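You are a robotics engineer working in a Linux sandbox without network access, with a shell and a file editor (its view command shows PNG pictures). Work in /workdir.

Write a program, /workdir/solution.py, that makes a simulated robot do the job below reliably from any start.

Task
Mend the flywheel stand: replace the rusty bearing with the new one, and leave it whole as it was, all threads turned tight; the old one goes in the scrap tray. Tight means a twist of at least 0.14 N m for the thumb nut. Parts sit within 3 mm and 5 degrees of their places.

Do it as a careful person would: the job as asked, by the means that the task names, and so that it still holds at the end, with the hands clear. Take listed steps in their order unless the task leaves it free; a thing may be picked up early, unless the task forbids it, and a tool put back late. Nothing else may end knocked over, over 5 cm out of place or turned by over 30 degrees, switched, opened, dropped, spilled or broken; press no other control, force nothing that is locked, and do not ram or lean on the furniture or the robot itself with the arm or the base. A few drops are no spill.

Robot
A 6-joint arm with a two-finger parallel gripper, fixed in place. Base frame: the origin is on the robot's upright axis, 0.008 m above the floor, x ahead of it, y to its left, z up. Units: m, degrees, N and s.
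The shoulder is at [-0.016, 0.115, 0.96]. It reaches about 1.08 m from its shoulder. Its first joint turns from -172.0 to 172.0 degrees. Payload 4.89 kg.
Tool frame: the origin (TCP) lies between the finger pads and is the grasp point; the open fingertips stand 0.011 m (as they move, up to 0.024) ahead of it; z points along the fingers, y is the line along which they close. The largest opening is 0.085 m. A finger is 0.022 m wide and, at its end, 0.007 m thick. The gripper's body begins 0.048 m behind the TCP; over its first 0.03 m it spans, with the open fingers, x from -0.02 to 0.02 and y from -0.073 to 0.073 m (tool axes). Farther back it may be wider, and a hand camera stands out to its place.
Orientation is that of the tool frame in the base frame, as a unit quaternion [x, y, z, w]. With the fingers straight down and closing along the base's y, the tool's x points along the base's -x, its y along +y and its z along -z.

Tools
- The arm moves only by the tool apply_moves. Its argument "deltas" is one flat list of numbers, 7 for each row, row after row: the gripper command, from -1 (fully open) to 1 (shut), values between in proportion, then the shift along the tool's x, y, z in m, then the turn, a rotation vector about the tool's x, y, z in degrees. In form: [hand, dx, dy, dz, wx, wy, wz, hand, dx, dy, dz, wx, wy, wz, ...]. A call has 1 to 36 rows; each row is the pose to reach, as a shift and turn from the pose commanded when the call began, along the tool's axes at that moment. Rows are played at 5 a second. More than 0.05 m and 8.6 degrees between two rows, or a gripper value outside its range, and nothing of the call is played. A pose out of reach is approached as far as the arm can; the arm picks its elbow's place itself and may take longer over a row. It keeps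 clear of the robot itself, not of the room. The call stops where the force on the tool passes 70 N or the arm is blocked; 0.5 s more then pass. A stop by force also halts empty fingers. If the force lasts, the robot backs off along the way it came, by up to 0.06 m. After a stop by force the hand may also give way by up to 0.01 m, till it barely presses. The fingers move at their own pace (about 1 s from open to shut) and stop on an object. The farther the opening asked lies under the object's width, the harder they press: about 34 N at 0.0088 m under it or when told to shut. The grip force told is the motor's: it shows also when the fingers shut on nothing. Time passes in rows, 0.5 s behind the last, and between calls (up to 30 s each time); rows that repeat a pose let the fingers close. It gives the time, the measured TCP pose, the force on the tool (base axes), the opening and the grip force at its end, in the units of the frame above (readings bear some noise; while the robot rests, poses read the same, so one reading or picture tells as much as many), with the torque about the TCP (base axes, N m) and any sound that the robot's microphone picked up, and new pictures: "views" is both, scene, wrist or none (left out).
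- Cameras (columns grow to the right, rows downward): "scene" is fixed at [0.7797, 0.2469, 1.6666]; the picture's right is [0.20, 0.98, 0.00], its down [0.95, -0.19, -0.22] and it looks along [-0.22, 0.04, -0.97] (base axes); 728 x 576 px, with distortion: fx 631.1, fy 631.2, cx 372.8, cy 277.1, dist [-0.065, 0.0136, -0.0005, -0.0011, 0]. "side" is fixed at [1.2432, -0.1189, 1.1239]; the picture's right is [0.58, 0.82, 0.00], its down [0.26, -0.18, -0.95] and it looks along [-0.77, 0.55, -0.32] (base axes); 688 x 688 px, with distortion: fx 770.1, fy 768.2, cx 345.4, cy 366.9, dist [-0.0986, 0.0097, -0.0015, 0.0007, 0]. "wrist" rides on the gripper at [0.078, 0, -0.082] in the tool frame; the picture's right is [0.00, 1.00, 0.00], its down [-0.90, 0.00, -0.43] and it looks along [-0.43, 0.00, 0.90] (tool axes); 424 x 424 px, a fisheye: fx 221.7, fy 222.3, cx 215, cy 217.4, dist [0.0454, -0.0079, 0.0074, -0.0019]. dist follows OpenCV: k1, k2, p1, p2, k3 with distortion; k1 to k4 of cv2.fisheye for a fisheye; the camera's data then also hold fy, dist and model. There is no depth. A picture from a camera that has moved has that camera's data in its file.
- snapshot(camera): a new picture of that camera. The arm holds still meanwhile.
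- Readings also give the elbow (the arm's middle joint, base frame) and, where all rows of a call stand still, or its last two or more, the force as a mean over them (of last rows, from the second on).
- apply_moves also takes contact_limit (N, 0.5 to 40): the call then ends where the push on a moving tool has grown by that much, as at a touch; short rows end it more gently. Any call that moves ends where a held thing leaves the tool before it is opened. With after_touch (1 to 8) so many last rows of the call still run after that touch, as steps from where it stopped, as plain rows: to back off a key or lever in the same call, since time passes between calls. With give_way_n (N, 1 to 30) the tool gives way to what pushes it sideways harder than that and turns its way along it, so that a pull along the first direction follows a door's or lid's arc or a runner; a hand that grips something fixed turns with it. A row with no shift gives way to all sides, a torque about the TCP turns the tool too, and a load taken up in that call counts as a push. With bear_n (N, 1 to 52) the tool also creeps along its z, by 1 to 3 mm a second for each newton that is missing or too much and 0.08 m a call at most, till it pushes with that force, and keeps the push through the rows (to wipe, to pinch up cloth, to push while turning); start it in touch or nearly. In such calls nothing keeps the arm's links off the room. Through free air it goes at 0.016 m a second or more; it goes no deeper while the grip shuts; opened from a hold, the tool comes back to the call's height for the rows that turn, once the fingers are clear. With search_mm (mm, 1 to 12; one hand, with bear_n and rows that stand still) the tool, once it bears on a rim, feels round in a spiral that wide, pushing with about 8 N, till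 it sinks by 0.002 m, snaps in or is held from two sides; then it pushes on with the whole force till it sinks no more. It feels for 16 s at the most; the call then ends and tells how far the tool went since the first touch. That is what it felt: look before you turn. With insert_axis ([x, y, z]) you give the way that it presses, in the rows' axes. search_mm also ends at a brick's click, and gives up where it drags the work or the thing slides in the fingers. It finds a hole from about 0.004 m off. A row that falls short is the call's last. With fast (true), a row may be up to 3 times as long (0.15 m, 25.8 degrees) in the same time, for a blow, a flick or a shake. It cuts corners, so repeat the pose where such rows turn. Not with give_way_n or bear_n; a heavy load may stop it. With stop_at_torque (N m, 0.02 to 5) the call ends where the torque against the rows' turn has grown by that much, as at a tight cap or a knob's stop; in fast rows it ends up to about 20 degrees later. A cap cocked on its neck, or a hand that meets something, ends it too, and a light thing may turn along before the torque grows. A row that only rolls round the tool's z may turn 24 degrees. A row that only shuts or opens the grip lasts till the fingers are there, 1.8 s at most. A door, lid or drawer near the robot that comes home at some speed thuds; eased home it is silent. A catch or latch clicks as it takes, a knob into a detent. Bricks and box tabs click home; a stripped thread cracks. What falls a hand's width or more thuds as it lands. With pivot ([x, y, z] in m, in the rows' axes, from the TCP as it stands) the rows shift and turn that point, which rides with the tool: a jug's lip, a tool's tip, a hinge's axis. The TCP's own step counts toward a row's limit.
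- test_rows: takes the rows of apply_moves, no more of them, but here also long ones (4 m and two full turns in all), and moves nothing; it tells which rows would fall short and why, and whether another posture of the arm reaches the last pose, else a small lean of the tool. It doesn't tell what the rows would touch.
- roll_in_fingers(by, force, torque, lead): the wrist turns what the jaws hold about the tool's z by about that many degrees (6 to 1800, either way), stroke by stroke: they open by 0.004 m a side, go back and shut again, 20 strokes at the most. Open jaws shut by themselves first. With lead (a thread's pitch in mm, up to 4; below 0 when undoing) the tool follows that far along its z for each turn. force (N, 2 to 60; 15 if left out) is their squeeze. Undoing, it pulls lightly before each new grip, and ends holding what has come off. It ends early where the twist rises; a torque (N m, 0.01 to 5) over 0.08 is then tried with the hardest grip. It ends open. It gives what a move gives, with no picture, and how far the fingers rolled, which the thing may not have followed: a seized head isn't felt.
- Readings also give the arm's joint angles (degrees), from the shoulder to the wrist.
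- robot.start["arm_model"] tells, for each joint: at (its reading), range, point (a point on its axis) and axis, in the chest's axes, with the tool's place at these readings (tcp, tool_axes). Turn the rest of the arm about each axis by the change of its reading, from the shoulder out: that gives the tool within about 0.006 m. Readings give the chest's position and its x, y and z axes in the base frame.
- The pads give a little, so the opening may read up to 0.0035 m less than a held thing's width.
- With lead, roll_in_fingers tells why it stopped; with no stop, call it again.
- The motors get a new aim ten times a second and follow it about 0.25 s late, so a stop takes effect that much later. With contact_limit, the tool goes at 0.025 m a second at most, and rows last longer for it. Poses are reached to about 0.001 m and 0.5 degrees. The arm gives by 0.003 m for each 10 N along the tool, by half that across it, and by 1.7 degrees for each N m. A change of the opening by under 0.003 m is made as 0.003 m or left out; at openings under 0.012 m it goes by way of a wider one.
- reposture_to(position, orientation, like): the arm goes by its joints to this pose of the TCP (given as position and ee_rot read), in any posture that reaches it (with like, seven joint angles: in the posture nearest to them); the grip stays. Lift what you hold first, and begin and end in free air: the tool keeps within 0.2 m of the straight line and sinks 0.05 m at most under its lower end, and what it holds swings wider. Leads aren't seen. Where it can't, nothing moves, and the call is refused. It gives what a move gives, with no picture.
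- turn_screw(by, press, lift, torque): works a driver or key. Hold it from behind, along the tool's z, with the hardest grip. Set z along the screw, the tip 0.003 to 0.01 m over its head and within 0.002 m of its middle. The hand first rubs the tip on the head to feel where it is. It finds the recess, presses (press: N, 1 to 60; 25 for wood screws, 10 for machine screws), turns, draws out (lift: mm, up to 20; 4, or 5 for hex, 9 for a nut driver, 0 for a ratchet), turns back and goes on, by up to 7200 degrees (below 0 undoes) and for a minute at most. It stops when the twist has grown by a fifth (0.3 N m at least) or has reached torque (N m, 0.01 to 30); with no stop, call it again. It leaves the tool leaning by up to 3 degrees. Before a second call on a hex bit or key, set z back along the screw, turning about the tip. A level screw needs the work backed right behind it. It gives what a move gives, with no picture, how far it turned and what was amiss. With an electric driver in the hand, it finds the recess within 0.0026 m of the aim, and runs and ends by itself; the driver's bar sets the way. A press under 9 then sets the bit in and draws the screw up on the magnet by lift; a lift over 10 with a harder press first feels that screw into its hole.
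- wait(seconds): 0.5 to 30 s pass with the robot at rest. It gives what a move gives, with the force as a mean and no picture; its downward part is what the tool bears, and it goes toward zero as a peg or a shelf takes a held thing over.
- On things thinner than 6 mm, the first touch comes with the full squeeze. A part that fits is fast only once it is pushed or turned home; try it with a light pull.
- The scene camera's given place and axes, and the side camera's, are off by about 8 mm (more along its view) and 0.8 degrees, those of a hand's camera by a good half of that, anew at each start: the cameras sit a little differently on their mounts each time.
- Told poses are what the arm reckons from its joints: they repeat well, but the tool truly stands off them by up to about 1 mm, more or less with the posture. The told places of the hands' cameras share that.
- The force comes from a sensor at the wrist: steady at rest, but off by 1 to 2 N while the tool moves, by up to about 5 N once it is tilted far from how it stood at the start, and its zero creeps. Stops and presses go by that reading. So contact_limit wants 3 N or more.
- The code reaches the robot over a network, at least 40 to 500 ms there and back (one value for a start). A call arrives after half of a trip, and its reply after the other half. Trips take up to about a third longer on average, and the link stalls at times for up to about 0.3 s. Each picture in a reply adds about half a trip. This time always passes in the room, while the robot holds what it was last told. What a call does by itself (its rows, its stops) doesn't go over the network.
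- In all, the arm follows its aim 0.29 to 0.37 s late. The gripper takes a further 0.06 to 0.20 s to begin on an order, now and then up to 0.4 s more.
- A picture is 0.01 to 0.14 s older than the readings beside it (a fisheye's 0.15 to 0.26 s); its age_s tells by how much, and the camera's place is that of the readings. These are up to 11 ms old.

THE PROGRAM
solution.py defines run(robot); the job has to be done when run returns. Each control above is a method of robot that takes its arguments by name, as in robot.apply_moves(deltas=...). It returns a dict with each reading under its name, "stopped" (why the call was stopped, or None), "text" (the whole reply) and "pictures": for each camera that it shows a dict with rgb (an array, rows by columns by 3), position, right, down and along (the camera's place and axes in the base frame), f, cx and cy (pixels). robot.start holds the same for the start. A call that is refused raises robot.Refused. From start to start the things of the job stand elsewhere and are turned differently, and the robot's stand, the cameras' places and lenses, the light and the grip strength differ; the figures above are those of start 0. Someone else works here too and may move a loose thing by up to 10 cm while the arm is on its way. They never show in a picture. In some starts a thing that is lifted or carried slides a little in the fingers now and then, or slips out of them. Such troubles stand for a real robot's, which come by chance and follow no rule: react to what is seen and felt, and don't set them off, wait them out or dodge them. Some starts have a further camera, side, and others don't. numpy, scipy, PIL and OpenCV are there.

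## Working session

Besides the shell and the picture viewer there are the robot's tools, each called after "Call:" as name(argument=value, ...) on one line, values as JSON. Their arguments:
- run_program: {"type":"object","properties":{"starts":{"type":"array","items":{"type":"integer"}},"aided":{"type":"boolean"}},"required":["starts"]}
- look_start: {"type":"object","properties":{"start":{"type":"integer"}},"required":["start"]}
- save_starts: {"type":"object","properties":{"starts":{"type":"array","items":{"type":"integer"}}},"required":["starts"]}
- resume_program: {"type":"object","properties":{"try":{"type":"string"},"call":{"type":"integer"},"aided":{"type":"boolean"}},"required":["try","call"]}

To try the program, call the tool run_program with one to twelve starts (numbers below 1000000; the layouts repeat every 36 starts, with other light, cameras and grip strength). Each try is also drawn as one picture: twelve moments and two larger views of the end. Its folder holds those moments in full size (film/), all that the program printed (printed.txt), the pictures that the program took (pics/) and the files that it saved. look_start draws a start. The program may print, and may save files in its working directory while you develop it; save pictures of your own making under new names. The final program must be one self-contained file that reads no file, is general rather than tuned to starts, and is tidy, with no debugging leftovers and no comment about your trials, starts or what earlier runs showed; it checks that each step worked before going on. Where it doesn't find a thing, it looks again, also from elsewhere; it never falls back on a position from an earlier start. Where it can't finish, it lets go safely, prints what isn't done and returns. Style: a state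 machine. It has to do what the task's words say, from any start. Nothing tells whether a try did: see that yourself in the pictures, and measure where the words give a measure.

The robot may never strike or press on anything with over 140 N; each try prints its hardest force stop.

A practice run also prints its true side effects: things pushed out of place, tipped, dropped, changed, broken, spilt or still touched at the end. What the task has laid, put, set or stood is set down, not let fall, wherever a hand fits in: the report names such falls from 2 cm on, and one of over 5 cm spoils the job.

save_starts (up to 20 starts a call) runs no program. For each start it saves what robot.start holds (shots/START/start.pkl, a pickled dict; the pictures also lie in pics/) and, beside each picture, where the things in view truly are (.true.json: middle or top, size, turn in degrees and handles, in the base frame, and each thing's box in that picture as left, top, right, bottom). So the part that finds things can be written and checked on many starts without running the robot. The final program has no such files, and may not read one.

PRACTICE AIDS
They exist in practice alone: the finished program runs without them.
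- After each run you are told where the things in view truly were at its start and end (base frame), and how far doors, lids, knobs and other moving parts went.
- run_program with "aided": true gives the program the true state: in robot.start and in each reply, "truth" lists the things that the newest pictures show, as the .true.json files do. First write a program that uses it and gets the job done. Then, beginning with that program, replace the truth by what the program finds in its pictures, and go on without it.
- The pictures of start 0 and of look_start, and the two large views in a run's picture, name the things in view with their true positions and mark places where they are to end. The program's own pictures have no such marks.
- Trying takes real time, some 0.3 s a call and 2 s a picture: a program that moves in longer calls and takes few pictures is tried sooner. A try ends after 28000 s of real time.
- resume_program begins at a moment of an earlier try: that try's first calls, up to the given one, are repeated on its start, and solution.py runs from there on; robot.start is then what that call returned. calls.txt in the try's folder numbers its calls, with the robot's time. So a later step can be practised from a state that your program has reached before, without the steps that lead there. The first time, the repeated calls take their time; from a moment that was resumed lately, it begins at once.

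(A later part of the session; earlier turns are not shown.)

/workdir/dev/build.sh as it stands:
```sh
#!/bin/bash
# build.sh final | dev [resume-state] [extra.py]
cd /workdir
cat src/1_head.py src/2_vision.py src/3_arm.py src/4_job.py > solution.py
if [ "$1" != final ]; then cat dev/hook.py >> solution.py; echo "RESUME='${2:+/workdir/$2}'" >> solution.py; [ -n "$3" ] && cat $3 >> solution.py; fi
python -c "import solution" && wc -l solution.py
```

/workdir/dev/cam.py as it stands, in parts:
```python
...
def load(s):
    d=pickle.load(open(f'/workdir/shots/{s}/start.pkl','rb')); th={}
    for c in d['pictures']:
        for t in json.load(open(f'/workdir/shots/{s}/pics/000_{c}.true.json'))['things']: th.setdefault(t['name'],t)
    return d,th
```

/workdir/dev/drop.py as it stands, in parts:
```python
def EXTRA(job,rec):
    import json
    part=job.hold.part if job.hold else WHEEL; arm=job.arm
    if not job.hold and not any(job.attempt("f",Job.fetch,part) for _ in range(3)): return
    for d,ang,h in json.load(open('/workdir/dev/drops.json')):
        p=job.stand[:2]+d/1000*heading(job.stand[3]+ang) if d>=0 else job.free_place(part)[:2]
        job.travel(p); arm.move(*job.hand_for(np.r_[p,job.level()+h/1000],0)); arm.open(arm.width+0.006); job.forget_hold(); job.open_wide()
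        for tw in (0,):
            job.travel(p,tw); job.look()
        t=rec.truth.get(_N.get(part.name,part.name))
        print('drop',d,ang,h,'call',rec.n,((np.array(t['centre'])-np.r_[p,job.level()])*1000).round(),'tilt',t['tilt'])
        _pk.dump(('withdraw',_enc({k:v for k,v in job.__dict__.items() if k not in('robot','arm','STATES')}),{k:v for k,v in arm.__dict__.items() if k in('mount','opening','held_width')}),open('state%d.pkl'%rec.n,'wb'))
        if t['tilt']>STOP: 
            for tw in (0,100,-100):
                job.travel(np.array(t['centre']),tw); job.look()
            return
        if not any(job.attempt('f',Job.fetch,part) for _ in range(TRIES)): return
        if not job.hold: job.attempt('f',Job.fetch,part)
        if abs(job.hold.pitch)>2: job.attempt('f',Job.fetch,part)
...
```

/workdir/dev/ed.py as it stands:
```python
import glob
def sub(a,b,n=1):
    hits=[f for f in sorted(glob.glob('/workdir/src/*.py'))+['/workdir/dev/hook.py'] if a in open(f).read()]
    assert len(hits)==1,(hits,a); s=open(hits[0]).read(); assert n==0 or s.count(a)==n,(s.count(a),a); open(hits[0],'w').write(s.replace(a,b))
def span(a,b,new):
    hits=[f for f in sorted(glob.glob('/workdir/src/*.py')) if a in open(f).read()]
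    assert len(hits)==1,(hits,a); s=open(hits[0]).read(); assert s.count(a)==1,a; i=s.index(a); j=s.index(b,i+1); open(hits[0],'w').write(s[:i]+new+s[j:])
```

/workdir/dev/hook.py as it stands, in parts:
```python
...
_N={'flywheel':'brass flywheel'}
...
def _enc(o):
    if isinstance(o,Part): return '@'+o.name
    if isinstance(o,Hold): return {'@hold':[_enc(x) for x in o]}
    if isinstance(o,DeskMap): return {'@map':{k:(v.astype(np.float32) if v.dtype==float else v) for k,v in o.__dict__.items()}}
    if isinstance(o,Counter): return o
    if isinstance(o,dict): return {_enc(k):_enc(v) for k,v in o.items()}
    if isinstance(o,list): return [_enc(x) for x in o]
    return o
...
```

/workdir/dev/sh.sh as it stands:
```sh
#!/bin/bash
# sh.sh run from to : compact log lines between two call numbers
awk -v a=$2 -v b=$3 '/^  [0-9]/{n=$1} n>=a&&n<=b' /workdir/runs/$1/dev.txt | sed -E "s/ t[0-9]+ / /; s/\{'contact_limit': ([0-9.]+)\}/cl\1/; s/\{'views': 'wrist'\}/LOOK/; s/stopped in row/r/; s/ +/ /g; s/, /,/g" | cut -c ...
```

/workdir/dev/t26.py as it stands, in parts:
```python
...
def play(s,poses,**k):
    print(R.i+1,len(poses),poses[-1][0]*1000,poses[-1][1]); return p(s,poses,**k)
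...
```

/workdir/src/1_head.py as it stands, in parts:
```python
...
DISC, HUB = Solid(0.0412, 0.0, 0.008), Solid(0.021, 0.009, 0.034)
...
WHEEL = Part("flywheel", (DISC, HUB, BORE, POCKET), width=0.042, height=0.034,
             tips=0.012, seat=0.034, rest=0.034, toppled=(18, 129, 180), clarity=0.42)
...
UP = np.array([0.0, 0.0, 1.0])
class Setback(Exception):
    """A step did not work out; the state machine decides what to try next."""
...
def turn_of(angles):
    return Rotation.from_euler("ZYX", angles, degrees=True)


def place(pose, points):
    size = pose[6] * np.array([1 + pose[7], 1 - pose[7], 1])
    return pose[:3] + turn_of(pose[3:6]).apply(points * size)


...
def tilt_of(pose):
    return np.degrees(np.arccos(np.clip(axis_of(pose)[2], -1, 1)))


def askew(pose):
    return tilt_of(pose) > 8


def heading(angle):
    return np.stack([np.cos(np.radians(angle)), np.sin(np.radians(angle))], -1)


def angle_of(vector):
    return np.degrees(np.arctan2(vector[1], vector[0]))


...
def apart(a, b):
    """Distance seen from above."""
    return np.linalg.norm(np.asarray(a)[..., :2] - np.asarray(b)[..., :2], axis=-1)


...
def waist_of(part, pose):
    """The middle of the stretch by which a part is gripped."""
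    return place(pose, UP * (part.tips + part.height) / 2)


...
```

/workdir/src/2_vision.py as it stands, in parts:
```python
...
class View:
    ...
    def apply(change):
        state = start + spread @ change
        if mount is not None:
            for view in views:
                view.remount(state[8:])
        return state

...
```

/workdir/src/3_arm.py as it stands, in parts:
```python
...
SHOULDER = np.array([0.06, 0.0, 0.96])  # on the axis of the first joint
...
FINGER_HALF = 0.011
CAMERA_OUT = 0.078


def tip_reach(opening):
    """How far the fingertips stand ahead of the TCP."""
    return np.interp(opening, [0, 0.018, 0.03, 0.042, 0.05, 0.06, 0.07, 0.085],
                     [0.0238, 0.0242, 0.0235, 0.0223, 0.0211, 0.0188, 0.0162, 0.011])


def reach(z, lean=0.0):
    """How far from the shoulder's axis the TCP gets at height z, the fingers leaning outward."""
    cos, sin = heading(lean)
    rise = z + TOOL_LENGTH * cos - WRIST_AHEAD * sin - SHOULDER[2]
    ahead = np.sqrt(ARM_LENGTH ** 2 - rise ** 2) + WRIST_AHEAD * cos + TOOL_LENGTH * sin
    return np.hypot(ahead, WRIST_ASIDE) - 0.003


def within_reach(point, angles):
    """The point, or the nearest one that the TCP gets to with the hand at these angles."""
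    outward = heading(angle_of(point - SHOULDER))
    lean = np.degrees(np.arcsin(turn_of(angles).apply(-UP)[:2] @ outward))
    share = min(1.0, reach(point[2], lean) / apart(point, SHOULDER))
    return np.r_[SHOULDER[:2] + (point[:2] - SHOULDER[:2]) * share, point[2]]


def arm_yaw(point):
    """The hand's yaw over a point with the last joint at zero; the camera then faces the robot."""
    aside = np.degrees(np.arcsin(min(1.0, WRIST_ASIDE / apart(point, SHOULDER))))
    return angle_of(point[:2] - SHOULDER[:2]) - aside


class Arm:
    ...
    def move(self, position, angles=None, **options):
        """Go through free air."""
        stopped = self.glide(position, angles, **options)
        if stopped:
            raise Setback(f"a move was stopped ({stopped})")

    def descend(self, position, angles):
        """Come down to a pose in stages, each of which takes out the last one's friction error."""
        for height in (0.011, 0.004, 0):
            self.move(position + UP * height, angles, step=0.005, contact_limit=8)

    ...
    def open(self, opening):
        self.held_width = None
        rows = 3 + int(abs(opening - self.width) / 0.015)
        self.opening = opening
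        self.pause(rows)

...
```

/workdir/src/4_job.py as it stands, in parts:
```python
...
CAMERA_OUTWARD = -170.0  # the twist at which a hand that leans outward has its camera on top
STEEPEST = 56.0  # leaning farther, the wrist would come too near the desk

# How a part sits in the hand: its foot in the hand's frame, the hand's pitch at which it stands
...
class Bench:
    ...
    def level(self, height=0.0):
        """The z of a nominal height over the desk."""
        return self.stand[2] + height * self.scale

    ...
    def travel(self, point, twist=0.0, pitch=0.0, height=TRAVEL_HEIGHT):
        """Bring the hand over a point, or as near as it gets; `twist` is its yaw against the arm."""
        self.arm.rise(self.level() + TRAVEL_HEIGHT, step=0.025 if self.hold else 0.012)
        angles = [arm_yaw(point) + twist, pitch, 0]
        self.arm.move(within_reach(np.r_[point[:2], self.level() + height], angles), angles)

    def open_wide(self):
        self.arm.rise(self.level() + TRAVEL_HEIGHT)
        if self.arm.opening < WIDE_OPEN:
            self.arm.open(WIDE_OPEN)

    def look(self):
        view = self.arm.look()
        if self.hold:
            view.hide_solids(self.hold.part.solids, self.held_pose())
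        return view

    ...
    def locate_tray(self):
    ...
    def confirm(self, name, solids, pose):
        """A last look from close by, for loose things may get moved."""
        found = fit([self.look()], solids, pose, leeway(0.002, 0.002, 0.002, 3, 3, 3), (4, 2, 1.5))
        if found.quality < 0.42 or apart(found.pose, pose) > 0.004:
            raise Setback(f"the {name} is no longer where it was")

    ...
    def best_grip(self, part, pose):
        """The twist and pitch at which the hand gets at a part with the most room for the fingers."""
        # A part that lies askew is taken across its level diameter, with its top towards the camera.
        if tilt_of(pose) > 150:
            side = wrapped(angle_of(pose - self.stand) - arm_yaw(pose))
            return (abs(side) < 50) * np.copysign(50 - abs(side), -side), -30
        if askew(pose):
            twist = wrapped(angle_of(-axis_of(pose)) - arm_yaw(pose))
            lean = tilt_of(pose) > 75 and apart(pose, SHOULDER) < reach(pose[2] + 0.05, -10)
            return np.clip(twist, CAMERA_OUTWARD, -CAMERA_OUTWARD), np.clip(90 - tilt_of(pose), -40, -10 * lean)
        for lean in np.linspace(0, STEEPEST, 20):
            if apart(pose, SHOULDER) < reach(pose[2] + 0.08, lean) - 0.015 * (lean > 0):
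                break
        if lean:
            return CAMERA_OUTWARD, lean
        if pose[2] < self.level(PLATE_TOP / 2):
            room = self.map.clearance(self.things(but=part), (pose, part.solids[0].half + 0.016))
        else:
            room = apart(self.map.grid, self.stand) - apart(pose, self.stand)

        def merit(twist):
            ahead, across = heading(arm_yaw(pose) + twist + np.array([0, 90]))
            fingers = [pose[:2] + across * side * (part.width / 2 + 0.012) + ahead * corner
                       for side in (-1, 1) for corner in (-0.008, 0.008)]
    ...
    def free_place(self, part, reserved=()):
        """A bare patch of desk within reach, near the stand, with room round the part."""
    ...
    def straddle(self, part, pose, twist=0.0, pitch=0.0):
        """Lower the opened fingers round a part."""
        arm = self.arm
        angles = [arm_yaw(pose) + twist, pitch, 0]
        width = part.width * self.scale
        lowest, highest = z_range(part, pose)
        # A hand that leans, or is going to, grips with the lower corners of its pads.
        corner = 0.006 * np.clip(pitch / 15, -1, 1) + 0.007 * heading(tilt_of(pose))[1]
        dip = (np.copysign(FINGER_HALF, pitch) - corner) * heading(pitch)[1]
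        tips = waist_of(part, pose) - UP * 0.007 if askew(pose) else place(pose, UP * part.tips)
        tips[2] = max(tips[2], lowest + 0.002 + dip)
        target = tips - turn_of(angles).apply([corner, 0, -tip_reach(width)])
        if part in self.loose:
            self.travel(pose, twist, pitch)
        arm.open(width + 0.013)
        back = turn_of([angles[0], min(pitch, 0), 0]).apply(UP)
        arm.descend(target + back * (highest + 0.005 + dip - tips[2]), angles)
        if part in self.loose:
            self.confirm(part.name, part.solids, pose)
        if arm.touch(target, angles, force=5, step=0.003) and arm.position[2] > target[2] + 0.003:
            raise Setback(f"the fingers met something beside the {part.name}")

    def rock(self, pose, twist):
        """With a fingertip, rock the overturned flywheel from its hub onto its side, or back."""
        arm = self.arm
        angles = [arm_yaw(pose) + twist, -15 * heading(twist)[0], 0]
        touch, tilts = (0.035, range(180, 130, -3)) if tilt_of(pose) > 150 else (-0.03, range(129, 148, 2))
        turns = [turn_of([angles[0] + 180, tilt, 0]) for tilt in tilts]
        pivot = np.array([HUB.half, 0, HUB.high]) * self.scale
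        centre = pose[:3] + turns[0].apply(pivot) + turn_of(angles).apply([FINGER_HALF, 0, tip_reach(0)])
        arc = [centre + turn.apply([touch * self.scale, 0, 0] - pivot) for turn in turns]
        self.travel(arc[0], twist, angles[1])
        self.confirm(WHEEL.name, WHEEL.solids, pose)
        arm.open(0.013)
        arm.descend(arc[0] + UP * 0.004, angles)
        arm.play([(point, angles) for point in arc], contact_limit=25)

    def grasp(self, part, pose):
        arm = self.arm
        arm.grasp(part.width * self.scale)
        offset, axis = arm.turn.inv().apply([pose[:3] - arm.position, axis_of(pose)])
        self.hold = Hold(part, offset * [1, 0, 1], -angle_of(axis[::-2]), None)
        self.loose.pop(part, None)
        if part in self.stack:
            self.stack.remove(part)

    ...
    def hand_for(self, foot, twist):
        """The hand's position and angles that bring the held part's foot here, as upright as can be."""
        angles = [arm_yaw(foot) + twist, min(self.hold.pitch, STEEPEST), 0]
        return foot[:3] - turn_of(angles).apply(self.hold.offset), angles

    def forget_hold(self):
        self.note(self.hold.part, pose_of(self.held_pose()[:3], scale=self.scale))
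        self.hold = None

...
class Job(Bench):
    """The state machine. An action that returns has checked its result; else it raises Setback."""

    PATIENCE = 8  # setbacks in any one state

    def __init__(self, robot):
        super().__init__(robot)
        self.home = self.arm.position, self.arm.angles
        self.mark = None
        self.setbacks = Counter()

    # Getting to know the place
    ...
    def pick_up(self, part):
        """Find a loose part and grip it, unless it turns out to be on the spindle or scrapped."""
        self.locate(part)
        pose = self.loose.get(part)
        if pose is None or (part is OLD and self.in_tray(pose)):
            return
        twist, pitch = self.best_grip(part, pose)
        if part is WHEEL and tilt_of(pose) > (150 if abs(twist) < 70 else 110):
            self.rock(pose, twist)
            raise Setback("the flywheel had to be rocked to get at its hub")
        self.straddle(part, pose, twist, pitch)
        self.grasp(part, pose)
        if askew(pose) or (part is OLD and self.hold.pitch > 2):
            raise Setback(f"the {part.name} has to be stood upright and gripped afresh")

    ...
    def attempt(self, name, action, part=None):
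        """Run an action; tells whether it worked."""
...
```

Call:
resume_program(try="032_start33", call=190, aided=true)

```text
start 33: the program ran to its end; ended at 635 s after 52 calls; force stops 0; side effects: fw wheel is still touched; picture: runs/033_start33/film.png
truly, at the start (base frame, m): flywheel stand base middle [0.166, 0.759, 0.798], turned -1.0 degrees; new bearing middle [0.265, 0.823, 0.762], turned -100.0 degrees; brass flywheel middle [0.166, 0.759, 0.808], turned -1.0 degrees; thumb nut middle [0.166, 0.759, 0.833], turned -169.0 degrees; scrap top [0.007, 0.78, 0.761], turned -3.0 degrees
truly, at the end (base frame, m): flywheel stand base middle [0.166, 0.759, 0.798], turned -1.0 degrees; new bearing middle [0.167, 0.759, 0.794], turned -64.0 degrees; brass flywheel middle [0.002, 0.776, 0.783], turned 176.0 degrees; thumb nut middle [0.192, 0.891, 0.765], turned 11.0 degrees; rusty bearing middle [-0.087, 0.8, 0.766], turned -95.0 degrees; scrap top [-0.083, 0.792, 0.761], turned -17.0 degrees; scrap tray middle [-0.083, 0.792, 0.766], turned -17.0 degrees; stapler arm middle [0.104, 0.916, 0.797], turned to -0.0 degrees (shut 0.0, open 9.0); filament spool middle [0.02, 0.958, 0.778], turned 38.0 degrees; stapler middle [0.104, 0.914, 0.773], turned 68.0 degrees; filament spool middle [-0.115, 0.964, 0.778], turned -2.0 degrees; filament spool middle [-0.115, 0.964, 0.819], turned 18.0 degrees; plywood offcut middle [0.153, 1.012, 0.761], turned 73.0 degrees; pencil sharpener crank middle [0.251, 0.983, 0.828], turned to 0.0 degrees (shut 0.0, open 360.0); pencil clamp middle [0.263, 1.038, 0.865], slid to 0.02 (shut 0.0, open 0.02); expired gym card middle [0.333, 0.975, 0.803], turned 88.0 degrees
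truly, parts that move: pencil sharpener crank turns from 0 (shut) to 360 (open) degrees: 0 at the start, 0 to 0 on the way, 0 at the end; stapler arm turns from 0 (shut) to 9 (open) degrees: -0 at the start, -0 to -0 on the way, -0 at the end; pencil clamp slides from 0 (shut) to 20 (open) mm: 20 at the start, 20 to 20 on the way, 20 at the end; filament printer switch turns from -11 (shut) to 11 (open) degrees: -11 at the start, -11 to -11 on the way, -11 at the end; filament printer start button slides from 0 (shut) to 2 (open) mm: -0 at the start, -0 to -0 on the way, -0 at the end; pens drawer slides from 0 (shut) to 404 (open) mm: 0 at the start, 0 to 0 on the way, 0 at the end
f: the flywheel had to be rocked to get at its hub
f: the flywheel had to be rocked to get at its hub
f: the flywheel has to be stood upright and gripped afresh
```

```bash
cd /workdir/dev && ./sh.sh 033_start33 203 242 130 | grep "^#\|^!!\|cl25\|cl5\|TOUCH" | head -20
```

```text
# locate flywheel [ -0.0023 0.7575 0.7918 1.3395 182.9447 0.8655 0.9806 0. ] None ERR [ 0.7 0.5 34.8] mm true yaw 176.0 tilt 180
# again flywheel q 0.78 [-0.1 -1.2 -0.5]
 210 mv17 cl25 [ 2.5 816.9 796.9] [ 84.5 -14.9 -0. ] j6 0.1 F [0.2,-0.2,0.5] Tz 0.04 w12.9 0.1 
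!! f: the flywheel had to be rocked to get at its hub
# locate flywheel [ -0.0028 0.7564 0.7907 -0.3356 181.094 -3.1612 0.9832 0. ] None ERR [ 0.2 -0.6 33.7] mm true yaw 176.0 tilt 180
# again flywheel q 0.93 [ 0.1 -0.2 -0.3]
 225 mv17 cl25 [ 2.9 814.8 795.1] [ 84.7 -15. 0.1] j6 -0.1 F [0.8,0.2,0.7] Tz 0.07 w12.9 0.1 
!! f: the flywheel had to be rocked to get at its hub
# locate flywheel [ 0.0038 0.7901 0.793 265.9897 128.4868 4.7046 0.9806 0. ] None ERR [ 2.8 14.1 57. ] mm true yaw 176.0 tilt 129
# again flywheel q 0.86 [ 0.3 -1. 1.4]
 240 mv22 cl5 [ -1.2 759.3 790.6] [ 80.2 -38.2 0. ] j6 4.2 F [1.9,-0.4,1.6] Tz 0.2 w54.3 0.1 
!! f: the flywheel has to be stood upright and gripped afresh
# end flywheel stand base (array([0.166,0.759,0.757]),-1.0,0)
# end new bearing (array([0.167,0.759,0.789]),-64.0,1)
# end brass flywheel (array([0.002,0.776,0.736]),176.0,129)
# end thumb nut (array([0.192,0.891,0.757]),11.0,0)
# end rusty bearing (array([-0.087,0.8 ,0.761]),-95.0,0)
# end scrap tray (array([-0.083,0.792,0.757]),-17.0,0)
# real 99 mount [ 0.0013 -0.0018 0.0012 0.3289 -0.4731 0.1653]
```

```bash
cd /workdir/dev && cat > x.py <<'E'
from ed import *
sub("turn.apply([touch * self.scale, 0, 0] - pivot)","turn.apply([touch * self.scale, 0, 0.003] - pivot)")
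sub("arm.descend(arc[0] + UP * 0.004, angles)","arm.descend(arc[0] - turns[0].apply(UP * 0.007), angles)")
sub("(0.035, range(180, 130, -3))","(0.035, range(180, 131, -3))")
E
python x.py; sed -i 's/for _ in range(3)): return/for _ in range(5)): return/' drop.py; ./build.sh dev runs/032_start33/state190.pkl dev/drop.py
```

```text
1572 solution.py
```

Call:
resume_program(try="032_start33", call=190, aided=true)

```text
start 33: the program ran to its end; ended at 941 s after 162 calls; force stops 0; side effects: fw wheel on the floor; picture: runs/034_start33/film.png
truly, at the start (base frame, m): flywheel stand base middle [0.166, 0.759, 0.798], turned -1.0 degrees; new bearing middle [0.265, 0.823, 0.762], turned -100.0 degrees; brass flywheel middle [0.166, 0.759, 0.808], turned -1.0 degrees; thumb nut middle [0.166, 0.759, 0.833], turned -169.0 degrees; scrap top [0.007, 0.78, 0.761], turned -3.0 degrees
truly, at the end (base frame, m): flywheel stand base middle [0.166, 0.759, 0.798], turned -1.0 degrees; new bearing middle [0.166, 0.759, 0.794], turned -64.0 degrees; brass flywheel middle [0.347, 0.249, 0.014], turned -130.0 degrees; thumb nut middle [0.192, 0.891, 0.765], turned 11.0 degrees; rusty bearing middle [-0.088, 0.8, 0.766], turned -94.0 degrees; scrap top [-0.084, 0.792, 0.761], turned -17.0 degrees; expired library card middle [0.399, 0.972, 0.803], turned 88.0 degrees; finisher medal middle [0.493, 0.978, 0.759], turned 88.0 degrees; expired bus card middle [0.368, 0.973, 0.803], turned 88.0 degrees; battery test button middle [0.617, 0.976, 0.781], slid to -0.0 (shut 0.0, open 0.002); calculator zero key middle [0.729, 0.919, 0.771], slid to -0.0 (shut 0.0, open 0.002); card rack middle [0.366, 0.974, 0.772], turned -2.0 degrees; expired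 gym card middle [0.333, 0.975, 0.803], turned 88.0 degrees; calculator point key middle [0.753, 0.918, 0.771], slid to -0.0 (shut 0.0, open 0.002); calculator one key middle [0.73, 0.941, 0.771], slid to -0.0 (shut 0.0, open 0.002); calculator equals key middle [0.776, 0.917, 0.771], slid to -0.0 (shut 0.0, open 0.002)
truly, parts that move: stapler arm turns from 0 (shut) to 9 (open) degrees: -0 at the start, -0 to -0 on the way, -0 at the end; pencil sharpener crank turns from 0 (shut) to 360 (open) degrees: 0 at the start, 0 to 0 on the way, 0 at the end; pencil clamp slides from 0 (shut) to 20 (open) mm: 20 at the start, 20 to 20 on the way, 20 at the end; filament printer switch turns from -11 (shut) to 11 (open) degrees: -11 at the start, -11 to -11 on the way, -11 at the end; filament printer start button slides from 0 (shut) to 2 (open) mm: -0 at the start, -0 to -0 on the way, -0 at the end; pens drawer slides from 0 (shut) to 404 (open) mm: 0 at the start, 0 to 0 on the way, 0 at the end; battery test button slides from 0 (shut) to 2 (open) mm: -0 at the start, -0 to -0 on the way, -0 at the end; calculator zero key slides from 0 (shut) to 2 (open) mm: -0 at the start, -0 to -0 on the way, -0 at the end
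f: the flywheel had to be rocked to get at its hub
f: the flywheel has to be stood upright and gripped afresh
f: a part slipped out of the fingers
f: the flywheel is nowhere to be seen
f: the flywheel cannot be made out
```

```bash
cd /workdir/dev && ./sh.sh 034_start33 209 233 150 | grep -v LOOK
```

```text
 209 mv1 cl8 [ 1.3 795.3 819.5] [ 84.7 -14.9 0.1] j6 -0.3 F [0.4,0.0,1.1] Tz 0.02 w12.9 0.0 
 210 mv17 cl25 [ 2.6 813.7 793.3] [ 84.7 -15.2 0.1] j6 -0.2 F [-0.2,1.4,3.8] Tz 0.0 w12.9 0.6 
!! f: the flywheel had to be rocked to get at its hub
 211 mv9 [ 2.5 813.2 891.8] [ 84.8 -15.1 0. ] j6 -0.2 F [0.8,0.0,0.3] Tz 0.04 w12.9 0.1 
 212 mv7 [ 2.5 813.2 891.6] [ 84.8 -15.1 0. ] j6 -0.2 F [0.66,-0.05,0.27] Tz 0.02 w85.1 0.0 
 213 mv3 [-62.7 761.4 913.2] [89. -0.2 0.2] j6 0.0 F [-0.1,0.6,-0.7] Tz -0.02 w85.1 0.1 
 215 mv4 [ 57.7 751. 913. ] [79.9 -0.1 0.1] j6 -0.1 F [-0.4,0.3,-0.2] Tz -0.02 w85.1 0.1 
 217 mv2 [ -3.2 756.4 893.3] [84.6 -0.2 -0.2] j6 0.0 F [0.1,0.5,-0.3] Tz 0.01 w85.1 0.0 
# locate flywheel [ -0.0105 0.7852 0.7986 276.9445 129. 0. 0.9452 0. ] None ERR [-1.5 11.2 66.6] mm true yaw 175.0 tilt 129
 219 mv7 [-11.4 784.9 892. ] [ 96.6 -38.8 0.2] j6 -11.1 F [2.3,-0.5,1.4] Tz 0.17 w85.1 0.1 
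 220 mv5 [-11.3 784.9 891.8] [ 96.6 -38.8 0.2] j6 -11.1 F [2.29,-0.27,1.77] Tz 0.18 w54.3 0.1 
 221 mv16 cl8 [ -0.9 716.2 855.2] [ 96.6 -38.8 0.2] j6 -12.6 F [1.6,0.0,1.6] Tz 0.15 w54.3 0.0 
 222 mv2 cl8 [ -2.3 716.8 848.3] [ 96.6 -38.8 0.2] j6 -12.5 F [2.0,-0.4,2.5] Tz 0.18 w54.3 0.1 
 223 mv1 cl8 [ -2.6 715.1 844.5] [ 96.6 -38.8 0.2] j6 -12.5 F [1.7,-0.7,2.0] Tz 0.15 w54.3 0.0 
# again flywheel q 0.71 [ 0.9 -3.2 -2.1]
 225 mv22 cl5 [ -7.1 754.9 794.7] [ 96.6 -38.8 0.2] j6 -11.7 F [1.8,-0.6,2.3] Tz 0.15 w54.3 0.1 
 226 mv6 [ -6.4 755.4 794.8] [ 96.6 -38.8 0.2] j6 -11.7 F [1.33,-0.65,1.9] Tz 0.16 w41.0 39.5 
!! f: the flywheel has to be stood upright and gripped afresh
 227 mv6 [ -6.8 755.1 923.2] [ 96.8 -38.5 0. ] j6 -11.7 F [1.7,-0.2,-4.0] Tz 0.15 w41.0 39.5 
 228 mv20 [147.6 738.6 922.5] [-5.6 9. 0.1] j6 75.5 F [-0.8,0.2,-5.4] Tz -0.01 w41.0 40.1 
 229 mv20 [203.9 731.5 923.2] [-43.4 26.3 0.4] j6 105.4 F [0.1,-0.2,0.0] Tz -0.01 w29.3 0.1 r 8: the held thing left the tool
!! f: a part slipped out of the fingers
 230 mv6 [204. 731.2 923.3] [-43.4 26.4 0.4] j6 105.3 F [0.69,-0.18,0.43] Tz 0.0 w85.1 0.1 
!! heard thud
 231 mv20 [173.5 740. 915.8] [84.7 8.3 0.3] j6 -13.0 F [-0.3,0.4,-0.7] Tz -0.01 w85.1 0.1 
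 232 mv9 [160.2 744. 912.3] [141.6 0.4 0.1] j6 -69.5 F [0.3,0.2,-0.6] Tz -0.01 w85.1 0.0 
```

```bash
cd /workdir/dev && cat > x.py <<'E'
from ed import *
sub('''        tips = waist_of(part, pose) - UP * 0.007 if askew(pose) else place(pose, UP * part.tips)
''','''        back = turn_of([angles[0], min(pitch, 0), 0]).apply(UP)
        tips = place(pose, UP * part.tips)
        if askew(pose):
            tips = waist_of(part, pose) - UP * 0.007 - back * 0.004 * (part is WHEEL and pitch < 0)
''')
sub('''        back = turn_of([angles[0], min(pitch, 0), 0]).apply(UP)
        arm.descend''','''        arm.descend''')
sub('''            self.rock(pose, twist)
''','''            self.rock(pose, twist)
            self.locate_tray()  # a tumbling flywheel may have shoved it
''')
E
python x.py; ./build.sh dev runs/032_start33/state190.pkl dev/drop.py
```

```text
1575 solution.py
```

Call:
resume_program(try="032_start33", call=190, aided=true)

```text
start 33: the program ran to its end; ended at 664 s after 67 calls; force stops 0; side effects: none; picture: runs/035_start33/film.png
truly, at the start (base frame, m): flywheel stand base middle [0.166, 0.759, 0.798], turned -1.0 degrees; new bearing middle [0.265, 0.823, 0.762], turned -100.0 degrees; brass flywheel middle [0.166, 0.759, 0.808], turned -1.0 degrees; thumb nut middle [0.166, 0.759, 0.833], turned -169.0 degrees; scrap top [0.007, 0.78, 0.761], turned -3.0 degrees
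truly, at the end (base frame, m): flywheel stand base middle [0.166, 0.759, 0.798], turned -1.0 degrees; new bearing middle [0.167, 0.759, 0.794], turned -64.0 degrees; brass flywheel middle [0.3, 0.735, 0.774], turned 4.0 degrees; thumb nut middle [0.192, 0.891, 0.765], turned 11.0 degrees; rusty bearing middle [-0.088, 0.8, 0.766], turned -94.0 degrees; scrap top [-0.084, 0.792, 0.761], turned -17.0 degrees; expired gym card middle [0.333, 0.975, 0.803], turned 88.0 degrees; expired bus card middle [0.368, 0.973, 0.803], turned 88.0 degrees; pencil sharpener crank middle [0.251, 0.983, 0.828], turned to 0.0 degrees (shut 0.0, open 360.0); expired library card middle [0.399, 0.972, 0.803], turned 88.0 degrees; card rack middle [0.366, 0.974, 0.772], turned -2.0 degrees; stapler arm middle [0.104, 0.916, 0.797], turned to -0.0 degrees (shut 0.0, open 9.0); stapler middle [0.104, 0.914, 0.773], turned 68.0 degrees; pencil clamp middle [0.263, 1.038, 0.865], slid to 0.02 (shut 0.0, open 0.02); finisher medal middle [0.493, 0.978, 0.759], turned 88.0 degrees; plywood offcut middle [0.153, 1.012, 0.761], turned 73.0 degrees
truly, parts that move: stapler arm turns from 0 (shut) to 9 (open) degrees: -0 at the start, -0 to -0 on the way, -0 at the end; pencil sharpener crank turns from 0 (shut) to 360 (open) degrees: 0 at the start, 0 to 0 on the way, 0 at the end; pencil clamp slides from 0 (shut) to 20 (open) mm: 20 at the start, 20 to 20 on the way, 20 at the end; filament printer switch turns from -11 (shut) to 11 (open) degrees: -11 at the start, -11 to -11 on the way, -11 at the end; filament printer start button slides from 0 (shut) to 2 (open) mm: -0 at the start, -0 to -0 on the way, -0 at the end; pens drawer slides from 0 (shut) to 404 (open) mm: 0 at the start, 0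 to 0 on the way, 0 at the end
f: the flywheel had to be rocked to get at its hub
f: the flywheel has to be stood upright and gripped afresh
GHT, step=0.025 if self.hold else 0.012)
    ~~~~~~~~~~~~~^^^^^^^^^^^^^^^^^^^^^^^^^^^^^^^^^^^^^^^^^^^^^^^^^^^^^^^^^^^^^^^^^^
  File "solution.py", line 657, in rise
    self.move(within_reach(np.r_[self.position[:2], z], self.angles), step=step)
    ~~~~~~~~~^^^^^^^^^^^^^^^^^^^^^^^^^^^^^^^^^^^^^^^^^^^^^^^^^^^^^^^^^^^^^^^^^^^
  File "solution.py", line 642, in move
    stopped = self.glide(position, angles, **options)
  File "solution.py", line 635, in glide
    stopped = self.play(poses[:now], **options)["stopped"]
              ~~~~~~~~~^^^^^^^^^^^^^^^^^^^^^^^^
  File "solution.py", line 621, in play
    return self.read(self.robot.apply_moves(deltas=deltas, **options))
           ~~~~~~~~~^^^^^^^^^^^^^^^^^^^^^^^^^^^^^^^^^^^^^^^^^^^^^^^^^^
  File "solution.py", line 610, in read
    raise Dropped("a part slipped out of the fingers")
<run_path>.Dropped: a part slipped out of the fingers
```

```bash
cd /workdir/dev && ./sh.sh 035_start33 218 260 130 | grep -v "LOOK\|cl8\|# end\|w85"
```

```text
# locate flywheel [ -0.0109 0.7871 0.7947 278.6826 129. 0. 0.9623 0. ] None ERR [-1.9 13.1 62.7] mm true yaw 176.0 tilt 129
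 224 mv5 [-10.3 787. 893.3] [ 98.6 -38.7 0.2] j6 -13.0 F [1.49,-0.88,1.54] Tz 0.1 w54.3 0.0 
# again flywheel q 0.79 [ 0.4 -2. 0.7]
 229 mv22 cl5 [ -6.4 758.5 789.4] [ 98.6 -38.7 0.2] j6 -13.6 F [1.8,-0.7,1.5] Tz 0.15 w54.3 0.1 
 230 mv6 [ -6.5 758.4 789.4] [ 98.4 -39.2 0.5] j6 -13.4 F [1.76,-0.77,2.44] Tz 0.19 w41.0 39.9 
!! f: the flywheel has to be stood upright and gripped afresh
 231 mv6 [ -7.3 759.2 921.2] [ 98.6 -38.7 -0. ] j6 -13.5 F [1.9,-0.2,-4.6] Tz 0.16 w41.0 40.1 
 232 mv20 [143.5 741.3 921.3] [-2.3 7.7 0.3] j6 73.0 F [-0.2,0.0,-5.4] Tz 0.01 w40.7 39.4 
 233 mv20 [293.7 721.4 922.6] [-103.5 53.6 0.6] j6 168.1 F [2.2,-0.3,-3.5] Tz 0.24 w40.7 39.4 
 234 mv2 [301.7 722.5 923.2] [-108.5 55.8 -0.1] j6 172.1 F [2.6,-0.4,-3.0] Tz 0.3 w40.7 39.8 
 235 mv3 [302.3 721.1 848.6] [-108.5 55.8 -0.1] j6 172.1 F [3.1,-0.8,-2.7] Tz 0.39 w40.7 40.2 
 236 mv16 cl4.0 [301.1 722.2 807.9] [-108.5 56.1 -0.1] j6 172.2 F [3.2,-1.2,-0.8] Tz 0.37 w40.7 40.1 r 16: TOUCH
 237 mv3 [301.1 722.2 807.9] [-108.5 56. -0.2] j6 172.2 F [3.07,-0.69,1.34] Tz 0.41 w46.4 0.1 
 238 mv8 [300.8 722.2 892.9] [-108.5 56. -0.2] j6 172.2 F [2.6,-0.4,1.9] Tz 0.29 w46.4 0.1 
# locate flywheel [0.3068 0.7318 0.7577 0. 0. 0. 0.9782 0. ] None ERR [ 0.8 -0.2 0.7] mm true yaw 5.0 tilt 0
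 248 mv5 [306.7 732.3 893.2] [61.7 -0.1 -0.1] j6 -0.2 F [-0.37,-0.38,-0.58] Tz 0.0 w54.3 0.1 
# again flywheel q 0.78 [-0.5 -0.6 0.8]
 253 mv9 cl5 [307. 731.8 792.2] [61.7 -0.1 -0.1] j6 -0.3 F [-0.5,0.4,0.1] Tz 0.03 w54.3 0.0 
 254 mv6 [307.1 731.7 792.2] [61.7 -0.1 -0.1] j6 -0.3 F [-0.39,0.23,0.21] Tz 0.03 w41.0 39.8 
# held flywheel [ -0.1 0. -34.5] pitch -0.1 ERR [0.1 0.7 0.6] mm true yaw 5.0 tilt 0
 256 mv5 [307.1 732.5 886. ] [61.7 -0.2 -0.1] j6 -0.2 F [0.4,0.6,-1.1] Tz -0.02 w29.3 0.0 r 5: the held thing left the tool
!! GHT,step=0.025 if self.hold else 0.012)
 ~~~~~~~~~~~~~^^^^^^^^^^^^^^^^^^^^^^^^^^^^^^^^^^^^^^^^^^^^^^^^^^^^^^^^^^^^^^^^^^
 File "solution.py",line 657,in rise
 self.move(within_reach(np.r_[self.position[:2],z],self.angles),step=step)
 ~~~~~~~~~^^^^^^^^^^^^^^^^^^^^^^^^^^^^^^^^^^^^^^^^^^^^^^^^^^^^^^^^^^^^^^^^^^^
 File "solution.py",line 642,in move
 stopped = self.glide(position,angles,**options)
 File "solution.py",line 635,in glide
 stopped = self.play(poses[:now],**options)["stopped"]
 ~~~~~~~~~^^^^^^^^^^^^^^^^^^^^^^^^
 File "solution.py",line 621,in play
 return self.read(self.robot.apply_moves(deltas=deltas,**options))
 ~~~~~~~~~^^^^^^^^^^^^^^^^^^^^^^^^^^^^^^^^^^^^^^^^^^^^^^^^^^
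 File "solution.py",line 610,in read
 raise Dropped("a part slipped out of the fingers")
<run_path>.Dropped: a part slipped out of the fingers

 257 snapshot {'camera': 'wrist'}
# real 122 mount [ 0.0013 -0.0018 0.0012 0.3289 -0.4731 0.1653]
```

```bash
cd /workdir/dev && cat > drop.py <<'E'
def EXTRA(job,rec):
    import json
    part=job.hold.part; arm=job.arm
    def fetch():
        for _ in range(TRIES):
            if job.attempt('f',Job.fetch,part) and job.hold and abs(job.hold.pitch)<2: return True
    for d,ang,h in json.load(open('/workdir/dev/drops.json')):
        p=job.stand[:2]+d/1000*heading(job.stand[3]+ang) if d>=0 else job.free_place(part)[:2]
        def drop(job):
            job.travel(p); arm.move(*job.hand_for(np.r_[p,job.level()+h/1000],0)); arm.open(arm.width+0.006); job.forget_hold()
        job.attempt('d',drop); job.open_wide(); job.travel(p,height=0.2); job.look()
        t=rec.truth.get(_N.get(part.name,part.name))
        print('drop',d,ang,h,'call',rec.n,((np.array(t['centre'])-np.r_[p,job.level()])*1000).round(),'tilt',t['tilt'])
        _pk.dump(('withdraw',_enc({k:v for k,v in job.__dict__.items() if k not in('robot','arm','STATES')}),{k:v for k,v in arm.__dict__.items() if k in('mount','opening','held_width')}),open('state%d.pkl'%rec.n,'wb'))
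        if t['centre'][2]<0.5 or not fetch(): return
TRIES=5
E
echo '[[65,0,105],[100,175,105],[25,0,110],[50,10,105],[8,0,110]]' > drops.json; ./build.sh dev runs/029_start29/state183.pkl dev/drop.py
```

```text
1571 solution.py
```

Call:
resume_program(try="029_start29", call=183, aided=true)

```text
start 29: the program ran to its end; ended at 537 s after 8 calls; force stops 0; side effects: none; picture: runs/036_start29/film.png
truly, at the start (base frame, m): flywheel stand base middle [0.384, 0.738, 0.791], turned 3.0 degrees; new bearing middle [0.527, 0.677, 0.756], turned -73.0 degrees; brass flywheel middle [0.384, 0.738, 0.8], turned 3.0 degrees; thumb nut middle [0.384, 0.738, 0.825], turned -121.0 degrees; scrap top [0.25, 0.742, 0.755], turned 1.0 degrees
truly, at the end (base frame, m): 
truly, parts that move: pencil sharpener crank turns from 0 (shut) to 360 (open) degrees: 0 at the start, 0 to 0 on the way, 0 at the end; pencil clamp slides from 0 (shut) to 20 (open) mm: 20 at the start, 20 to 20 on the way, 20 at the end; stapler arm turns from 0 (shut) to 9 (open) degrees: -0 at the start, -0 to -0 on the way, -0 at the end; battery test button slides from 0 (shut) to 2 (open) mm: -0 at the start, -0 to -0 on the way, -0 at the end
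Traceback (most recent call last):
  File "solution.py", line 1543, in run
    EXTRA(job,rec)
    ~~~~~^^^^^^^^^
  File "solution.py", line 1568, in EXTRA
    print('drop',d,ang,h,'call',rec.n,((np.array(t['centre'])-np.r_[p,job.level()])*1000).round(),'tilt',t['tilt'])
                                                 ~^^^^^^^^^^
TypeError: 'NoneType' object is not subscriptable
```

```bash
cd /workdir/dev && echo '[[65,0,105],[150,-170,105],[25,0,110],[50,10,105],[8,0,110]]' > drops.json; ./build.sh dev runs/029_start31/state206.pkl dev/drop.py
```

```text
1571 solution.py
```

Call:
resume_program(try="029_start31", call=206, aided=true)

```text
start 31: the program ran to its end; ended at 743 s after 101 calls; force stops 0; side effects: none; picture: runs/037_start31/film.png
truly, at the start (base frame, m): flywheel stand base middle [0.51, 0.735, 0.805], turned 0.0 degrees; new bearing middle [0.414, 0.657, 0.769], turned 3.0 degrees; brass flywheel middle [0.51, 0.735, 0.814], turned 0.0 degrees; thumb nut middle [0.51, 0.735, 0.841], turned 125.0 degrees; scrap top [0.317, 0.701, 0.768], turned 4.0 degrees
truly, at the end (base frame, m): flywheel stand base middle [0.51, 0.735, 0.805], turned 0.0 degrees; new bearing middle [0.51, 0.735, 0.8], turned 55.0 degrees; brass flywheel middle [0.696, 0.733, 0.781], turned -179.0 degrees; thumb nut middle [0.51, 0.613, 0.772], turned -61.0 degrees; rusty bearing middle [0.317, 0.702, 0.773], turned 44.0 degrees; scrap top [0.317, 0.701, 0.768], turned 4.0 degrees; scrap tray middle [0.317, 0.701, 0.773], turned 4.0 degrees; stapler arm middle [0.309, 0.86, 0.806], turned to -0.0 degrees (shut 0.0, open 9.0); stapler middle [0.309, 0.859, 0.78], turned 57.0 degrees; pencil sharpener crank middle [0.467, 0.899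, 0.835], turned to 0.0 degrees (shut 0.0, open 360.0); filament spool middle [0.235, 0.918, 0.783], turned 27.0 degrees; plywood offcut middle [0.375, 0.946, 0.767], turned 62.0 degrees; expired gym card middle [0.544, 0.876, 0.812], turned 77.0 degrees; pencil clamp middle [0.488, 0.95, 0.872], slid to 0.02 (shut 0.0, open 0.02); filament printer switch middle [0.335, 0.993, 0.798], turned to -11.0 degrees (shut -11.0, open 11.0); expired bus card middle [0.576, 0.868, 0.812], turned 77.0 degrees
truly, parts that move: pencil sharpener crank turns from 0 (shut) to 360 (open) degrees: 0 at the start, 0 to 0 on the way, 0 at the end; stapler arm turns from 0 (shut) to 9 (open) degrees: -0 at the start, -0 to -0 on the way, -0 at the end; pencil clamp slides from 0 (shut) to 20 (open) mm: 20 at the start, 20 to 20 on the way, 20 at the end; filament printer switch turns from -11 (shut) to 11 (open) degrees: -11 at the start, -11 to -11 on the way, -11 at the end; battery test button slides from 0 (shut) to 2 (open) mm: -0 at the start, -0 to -0 on the way, -0 at the end; filament printer start button slides from 0 (shut) to 2 (open) mm: -0 at the start, -0 to -0 on the way, -0 at the end; calculator zero key slides from 0 (shut) to 2 (open) mm: -0 at the start, -0 to -0 on the way, -0 at the end; calculator one key slides from 0 (shut) to 2 (open) mm: -0 at the start, -0 to -0 on the way, -0 at the end
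drop 65 0 105 call 213 [121.  -2.  17.] tilt 180
f: the flywheel had to be rocked to get at its hub
f: the flywheel had to be rocked to get at its hub
f: the flywheel had to be rocked to get at its hub
f: the flywheel had to be rocked to get at its hub
f: the flywheel had to be rocked to get at its hub
```

```bash
cd /workdir/dev && ./sh.sh 037_start31 224 258 190 | grep -v "LOOK\|# end\|w85"
```

```text
# locate flywheel [ 0.6965 0.733 0.7971 13.4529 180. 0. 0.9732 0. ] None ERR [ 0.5 0. 33.1] mm true yaw -179.0 tilt 180
# again flywheel q 0.85 [ 0.7 1.5 -0.7]
 231 mv7 [694. 730.4 899.9] [ 50. -14.9 0.2] j6 -9.2 F [-0.26,-0.04,-1.21] Tz 0.0 w12.5 0.1 
 232 mv16 cl8 [703. 740.7 840.2] [ 49.5 -14.9 0.2] j6 -8.6 F [-0.1,0.0,-0.5] Tz 0.0 w12.5 0.0 
 233 mv7 cl8 [704.1 741.8 832.8] [ 49.5 -15.1 0.1] j6 -8.6 F [-0.3,-0.2,-1.0] Tz 0.0 w12.5 0.2 
 234 mv6 cl8 [704.9 742.4 826.9] [ 49.4 -15.4 0.3] j6 -8.6 F [-0.4,-0.2,-0.5] Tz 0.01 w12.5 0.2 
 235 mv17 cl25 [705.5 743.1 826.5] [ 49.4 -15.5 0.4] j6 -8.6 F [-0.1,-0.6,-1.0] Tz 0.02 w12.5 0.0 
 236 mv7 [695.8 732.3 899. ] [ 49.4 -15.4 0.3] j6 -8.7 F [-0.3,-0.1,-1.3] Tz -0.01 w12.5 0.1 
 237 mv11 [333.6 732.3 898.4] [59.6 -0.1 -0.2] j6 0.1 F [-0.4,-0.3,-0.7] Tz 0.01 w12.5 0.0 
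# tray [0.3164 0.7018 0.764 3.8936 0. 0. 0.9337 0.0038] [0.071 0.07 ] {'name': 'scrap','top': [0.317,0.701,0.768],'size': [0.074,0.073],'yaw': 4.0}
!! f: the flywheel had to be rocked to get at its hub
# locate flywheel [ 0.696 0.7326 0.8007 12.9443 183.7845 2.8473 0.9719 0. ] None ERR [ 0. -0.4 36.7] mm true yaw -179.0 tilt 180
# again flywheel q 0.82 [ 0.9 1.4 -2.7]
 248 mv7 [694.4 731.2 898.9] [ 49.6 -14.8 -0. ] j6 -8.8 F [-0.49,-0.31,-1.17] Tz 0.0 w13.2 0.1 
 249 mv15 cl8 [702.4 740.1 844.3] [ 49.6 -14.8 -0. ] j6 -8.7 F [-0.3,0.1,-1.1] Tz 0.0 w13.2 0.1 
 250 mv7 cl8 [703.3 741.3 835.5] [ 49.6 -15.1 -0. ] j6 -8.7 F [0.3,0.0,-0.6] Tz 0.0 w13.2 0.1 
 251 mv6 cl8 [703. 742. 831.2] [ 49.6 -15.1 -0. ] j6 -8.6 F [-0.1,-0.4,-0.5] Tz 0.01 w13.2 0.1 
 252 mv17 cl25 [704.5 742.6 830.2] [ 49.6 -15.3 0. ] j6 -8.6 F [-0.7,0.0,-1.0] Tz -0.01 w13.2 0.1 
 253 mv6 [695.5 732.6 899.6] [ 49.6 -15.2 0.1] j6 -8.8 F [-0.5,0.2,-1.1] Tz -0.01 w13.2 0.0 
 254 mv11 [334.3 731.8 898.4] [59.6 -0.4 -0.1] j6 0.0 F [0.1,0.2,-0.5] Tz 0.0 w13.2 0.0 
# tray [0.3163 0.7017 0.764 3.9355 0. 0. 0.9332 0.0034] [0.071 0.07 ] {'name': 'scrap','top': [0.317,0.701,0.768],'size': [0.074,0.073],'yaw': 4.0}
!! f: the flywheel had to be rocked to get at its hub
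 256 mv7 [334.5 731.9 898.2] [59.6 -0.2 -0.1] j6 0.0 F [0.06,0.16,-0.73] Tz 0.01 w84.8 0.2 
 257 mv8 [606.3 713. 918.5] [53.1 0. 0.3] j6 -9.2 F [-0.3,-0.3,-0.7] Tz 0.01 w84.8 0.0 
```

```bash
cd /workdir/dev && cat > x.py <<'E'
from ed import *
span('''    def rock(self, pose, twist):''','''    def grasp(self, part, pose):''','''    def nudge(self, pose, path, angles):
        """Lead the shut fingertips along a path that meets the flywheel."""
        arm = self.arm
        path = np.array(path) + turn_of(angles).apply(UP * tip_reach(0))
        self.travel(path[0], angles[0] - arm_yaw(path[0]), angles[1])
        self.confirm(WHEEL.name, WHEEL.solids, pose)
        arm.open(0)
        arm.descend(path[0], angles)
        arm.play([(point, angles) for point in path[1:]], contact_limit=20)

    def rock(self, pose, twist):
        """Rock the overturned flywheel from its hub onto its side, or from there back."""
        angles = [arm_yaw(pose) + twist, -ROCKING_LEAN * heading(twist)[0], 0]
        radius, tilts = (0.035, range(180, 131, -3)) if upside_down(pose) else (-0.03, range(129, 148, 2))
        turns = [turn_of([angles[0] + 180, tilt, 0]) for tilt in tilts]
        pivot = np.array([HUB.half, 0, HUB.high]) * self.scale
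        centre = pose[:3] + turns[0].apply(pivot) + turn_of(angles).apply([FINGER_HALF, 0, 0])
        arc = [centre + turn.apply([radius * self.scale, 0, 0.003] - pivot) for turn in turns]
        self.nudge(pose, [arc[0] - turns[0].apply(UP * 0.007), *arc], angles)

    def drag(self, pose):
        """Draw the upside-down flywheel by its pocket towards a free patch within reach."""
        lean = lean_for(pose)
        grip = pose[:3] + UP * (FINGER_HALF * heading(lean)[1] - 0.006)
        way = np.r_[heading(angle_of(self.free_place(WHEEL) - pose)), 0]
        path = [grip + way * length for length in np.arange(0, 0.09, 0.005)]
        self.nudge(pose, [grip + UP * 0.01, *path], [arm_yaw(pose) + CAMERA_OUTWARD, lean, 0])

''')
sub('''        for lean in np.linspace(0, STEEPEST, 20):
            if apart(pose, SHOULDER) < reach(pose[2] + 0.08, lean) - 0.015 * (lean > 0):
                break
        if lean:
            return CAMERA_OUTWARD, lean
''','''        if lean_for(pose):
            return CAMERA_OUTWARD, lean_for(pose)
''')
sub('''STEEPEST = 56.0  # leaning farther, the wrist would come too near the desk
''','''ROCKING_LEAN = 15.0
''')
sub('''CAMERA_OUT = 0.078
''','''CAMERA_OUT = 0.078
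STEEPEST = 56.0  # leaning farther, the wrist would come too near the desk
''')
sub('''def within_reach(''','''def lean_for(point):
    """The least outward lean with which the hand can work on a part that stands here."""
    for lean in np.linspace(0, STEEPEST, 20):
        if apart(point, SHOULDER) < reach(point[2] + 0.08, lean) - 0.015 * (lean > 0):
            break
    return lean


def within_reach(''')
sub('''def heading(angle):''','''def upside_down(pose):
    return tilt_of(pose) > 150


def heading(angle):''')
sub("        if tilt_of(pose) > 150:\n","        if upside_down(pose):\n")
span('''        if part is WHEEL and tilt_of(pose) > (150''','''        self.straddle(part, pose, twist, pitch)''','''        if part is WHEEL and (upside_down(pose) or (tilt_of(pose) > 110 and abs(twist) > 70)):
            if upside_down(pose) and apart(pose, SHOULDER) + 0.065 > reach(pose[2], ROCKING_LEAN):
                self.drag(pose)
            else:
                self.rock(pose, twist)
            self.locate_tray()  # the tumbling flywheel may have shoved it
            raise Setback("the flywheel has overturned, and had to be nudged to get at its hub")
''')
sub("PATIENCE = 8 ","PATIENCE = 10 ")
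E
python x.py; sed -i 's/^    part=job.hold.part; arm=job.arm/    part=job.hold.part if job.hold else WHEEL; arm=job.arm/; s/^    for d,ang,h in json/    if not job.hold and not fetch(): return\n&/; s/TRIES=5/TRIES=6/' drop.py; echo '[[150,-170,105],[25,0,110],[50,10,105],[8,0,110]]' > drops.json; ./build.sh dev runs/037_start31/state213.pkl dev/drop.py
```

```text
1598 solution.py
```

Call:
resume_program(try="037_start31", call=213, aided=true)

```text
start 31: the program ran to its end; ended at 989 s after 198 calls; force stops 1, the hardest at 101 N; side effects: none; picture: runs/038_start31/film.png
truly, at the start (base frame, m): flywheel stand base middle [0.51, 0.735, 0.805], turned 0.0 degrees; new bearing middle [0.414, 0.657, 0.769], turned 3.0 degrees; brass flywheel middle [0.51, 0.735, 0.814], turned 0.0 degrees; thumb nut middle [0.51, 0.735, 0.841], turned 125.0 degrees; scrap top [0.317, 0.701, 0.768], turned 4.0 degrees
truly, at the end (base frame, m): flywheel stand base middle [0.511, 0.735, 0.805], turned 0.0 degrees; new bearing middle [0.511, 0.736, 0.8], turned 56.0 degrees; brass flywheel middle [0.402, 0.65, 0.781], turned -129.0 degrees; thumb nut middle [0.51, 0.613, 0.772], turned -61.0 degrees; rusty bearing middle [0.311, 0.7, 0.773], turned 41.0 degrees; scrap top [0.301, 0.697, 0.768], turned -1.0 degrees; scrap tray middle [0.301, 0.697, 0.773], turned -1.0 degrees; stapler arm middle [0.309, 0.86, 0.806], turned to -0.0 degrees (shut 0.0, open 9.0); stapler middle [0.309, 0.859, 0.78], turned 57.0 degrees; pencil sharpener crank middle [0.467, 0.899, 0.835], turned to 0.0 degrees (shut 0.0, open 360.0); filament spool middle [0.235, 0.918, 0.783], turned 27.0 degrees; plywood offcut middle [0.375, 0.946, 0.767], turned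 62.0 degrees; pencil clamp middle [0.488, 0.95, 0.872], slid to 0.02 (shut 0.0, open 0.02); filament printer switch middle [0.335, 0.993, 0.798], turned to -11.0 degrees (shut -11.0, open 11.0); expired gym card middle [0.544, 0.876, 0.812], turned 77.0 degrees; filament printer start button middle [0.282, 1.007, 0.798], slid to -0.0 (shut 0.0, open 0.002)
truly, parts that move: battery test button slides from 0 (shut) to 2 (open) mm: -0 at the start, -0 to -0 on the way, -0 at the end; calculator zero key slides from 0 (shut) to 2 (open) mm: -0 at the start, -0 to -0 on the way, -0 at the end; calculator one key slides from 0 (shut) to 2 (open) mm: -0 at the start, -0 to -0 on the way, -0 at the end; pencil sharpener crank turns from 0 (shut) to 360 (open) degrees: 0 at the start, 0 to 0 on the way, 0 at the end; pencil clamp slides from 0 (shut) to 20 (open) mm: 20 at the start, 20 to 20 on the way, 20 at the end; calculator point key slides from 0 (shut) to 2 (open) mm: -0 at the start, -0 to -0 on the way, -0 at the end; stapler arm turns from 0 (shut) to 9 (open) degrees: -0 at the start, -0 to -0 on the way, -0 at the end; filament printer switch turns from -11 (shut) to 11 (open) degrees: -11 at the start, -11 to -11 on the way, -11 at the end
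f: the flywheel has overturned, and had to be nudged to get at its hub
f: the flywheel has overturned, and had to be nudged to get at its hub
f: the flywheel has to be stood upright and gripped afresh
drop 150 -170 105 call 309 [  0.   0. 123.] tilt 0
f: the flywheel has overturned, and had to be nudged to get at its hub
f: the flywheel has overturned, and had to be nudged to get at its hub
f: the flywheel has overturned, and had to be nudged to get at its hub
f: the flywheel has overturned, and had to be nudged to get at its hub
f: the flywheel has overturned, and had to be nudged to get at its hub
f: the flywheel has overturned, and had to be nudged to get at its hub
```

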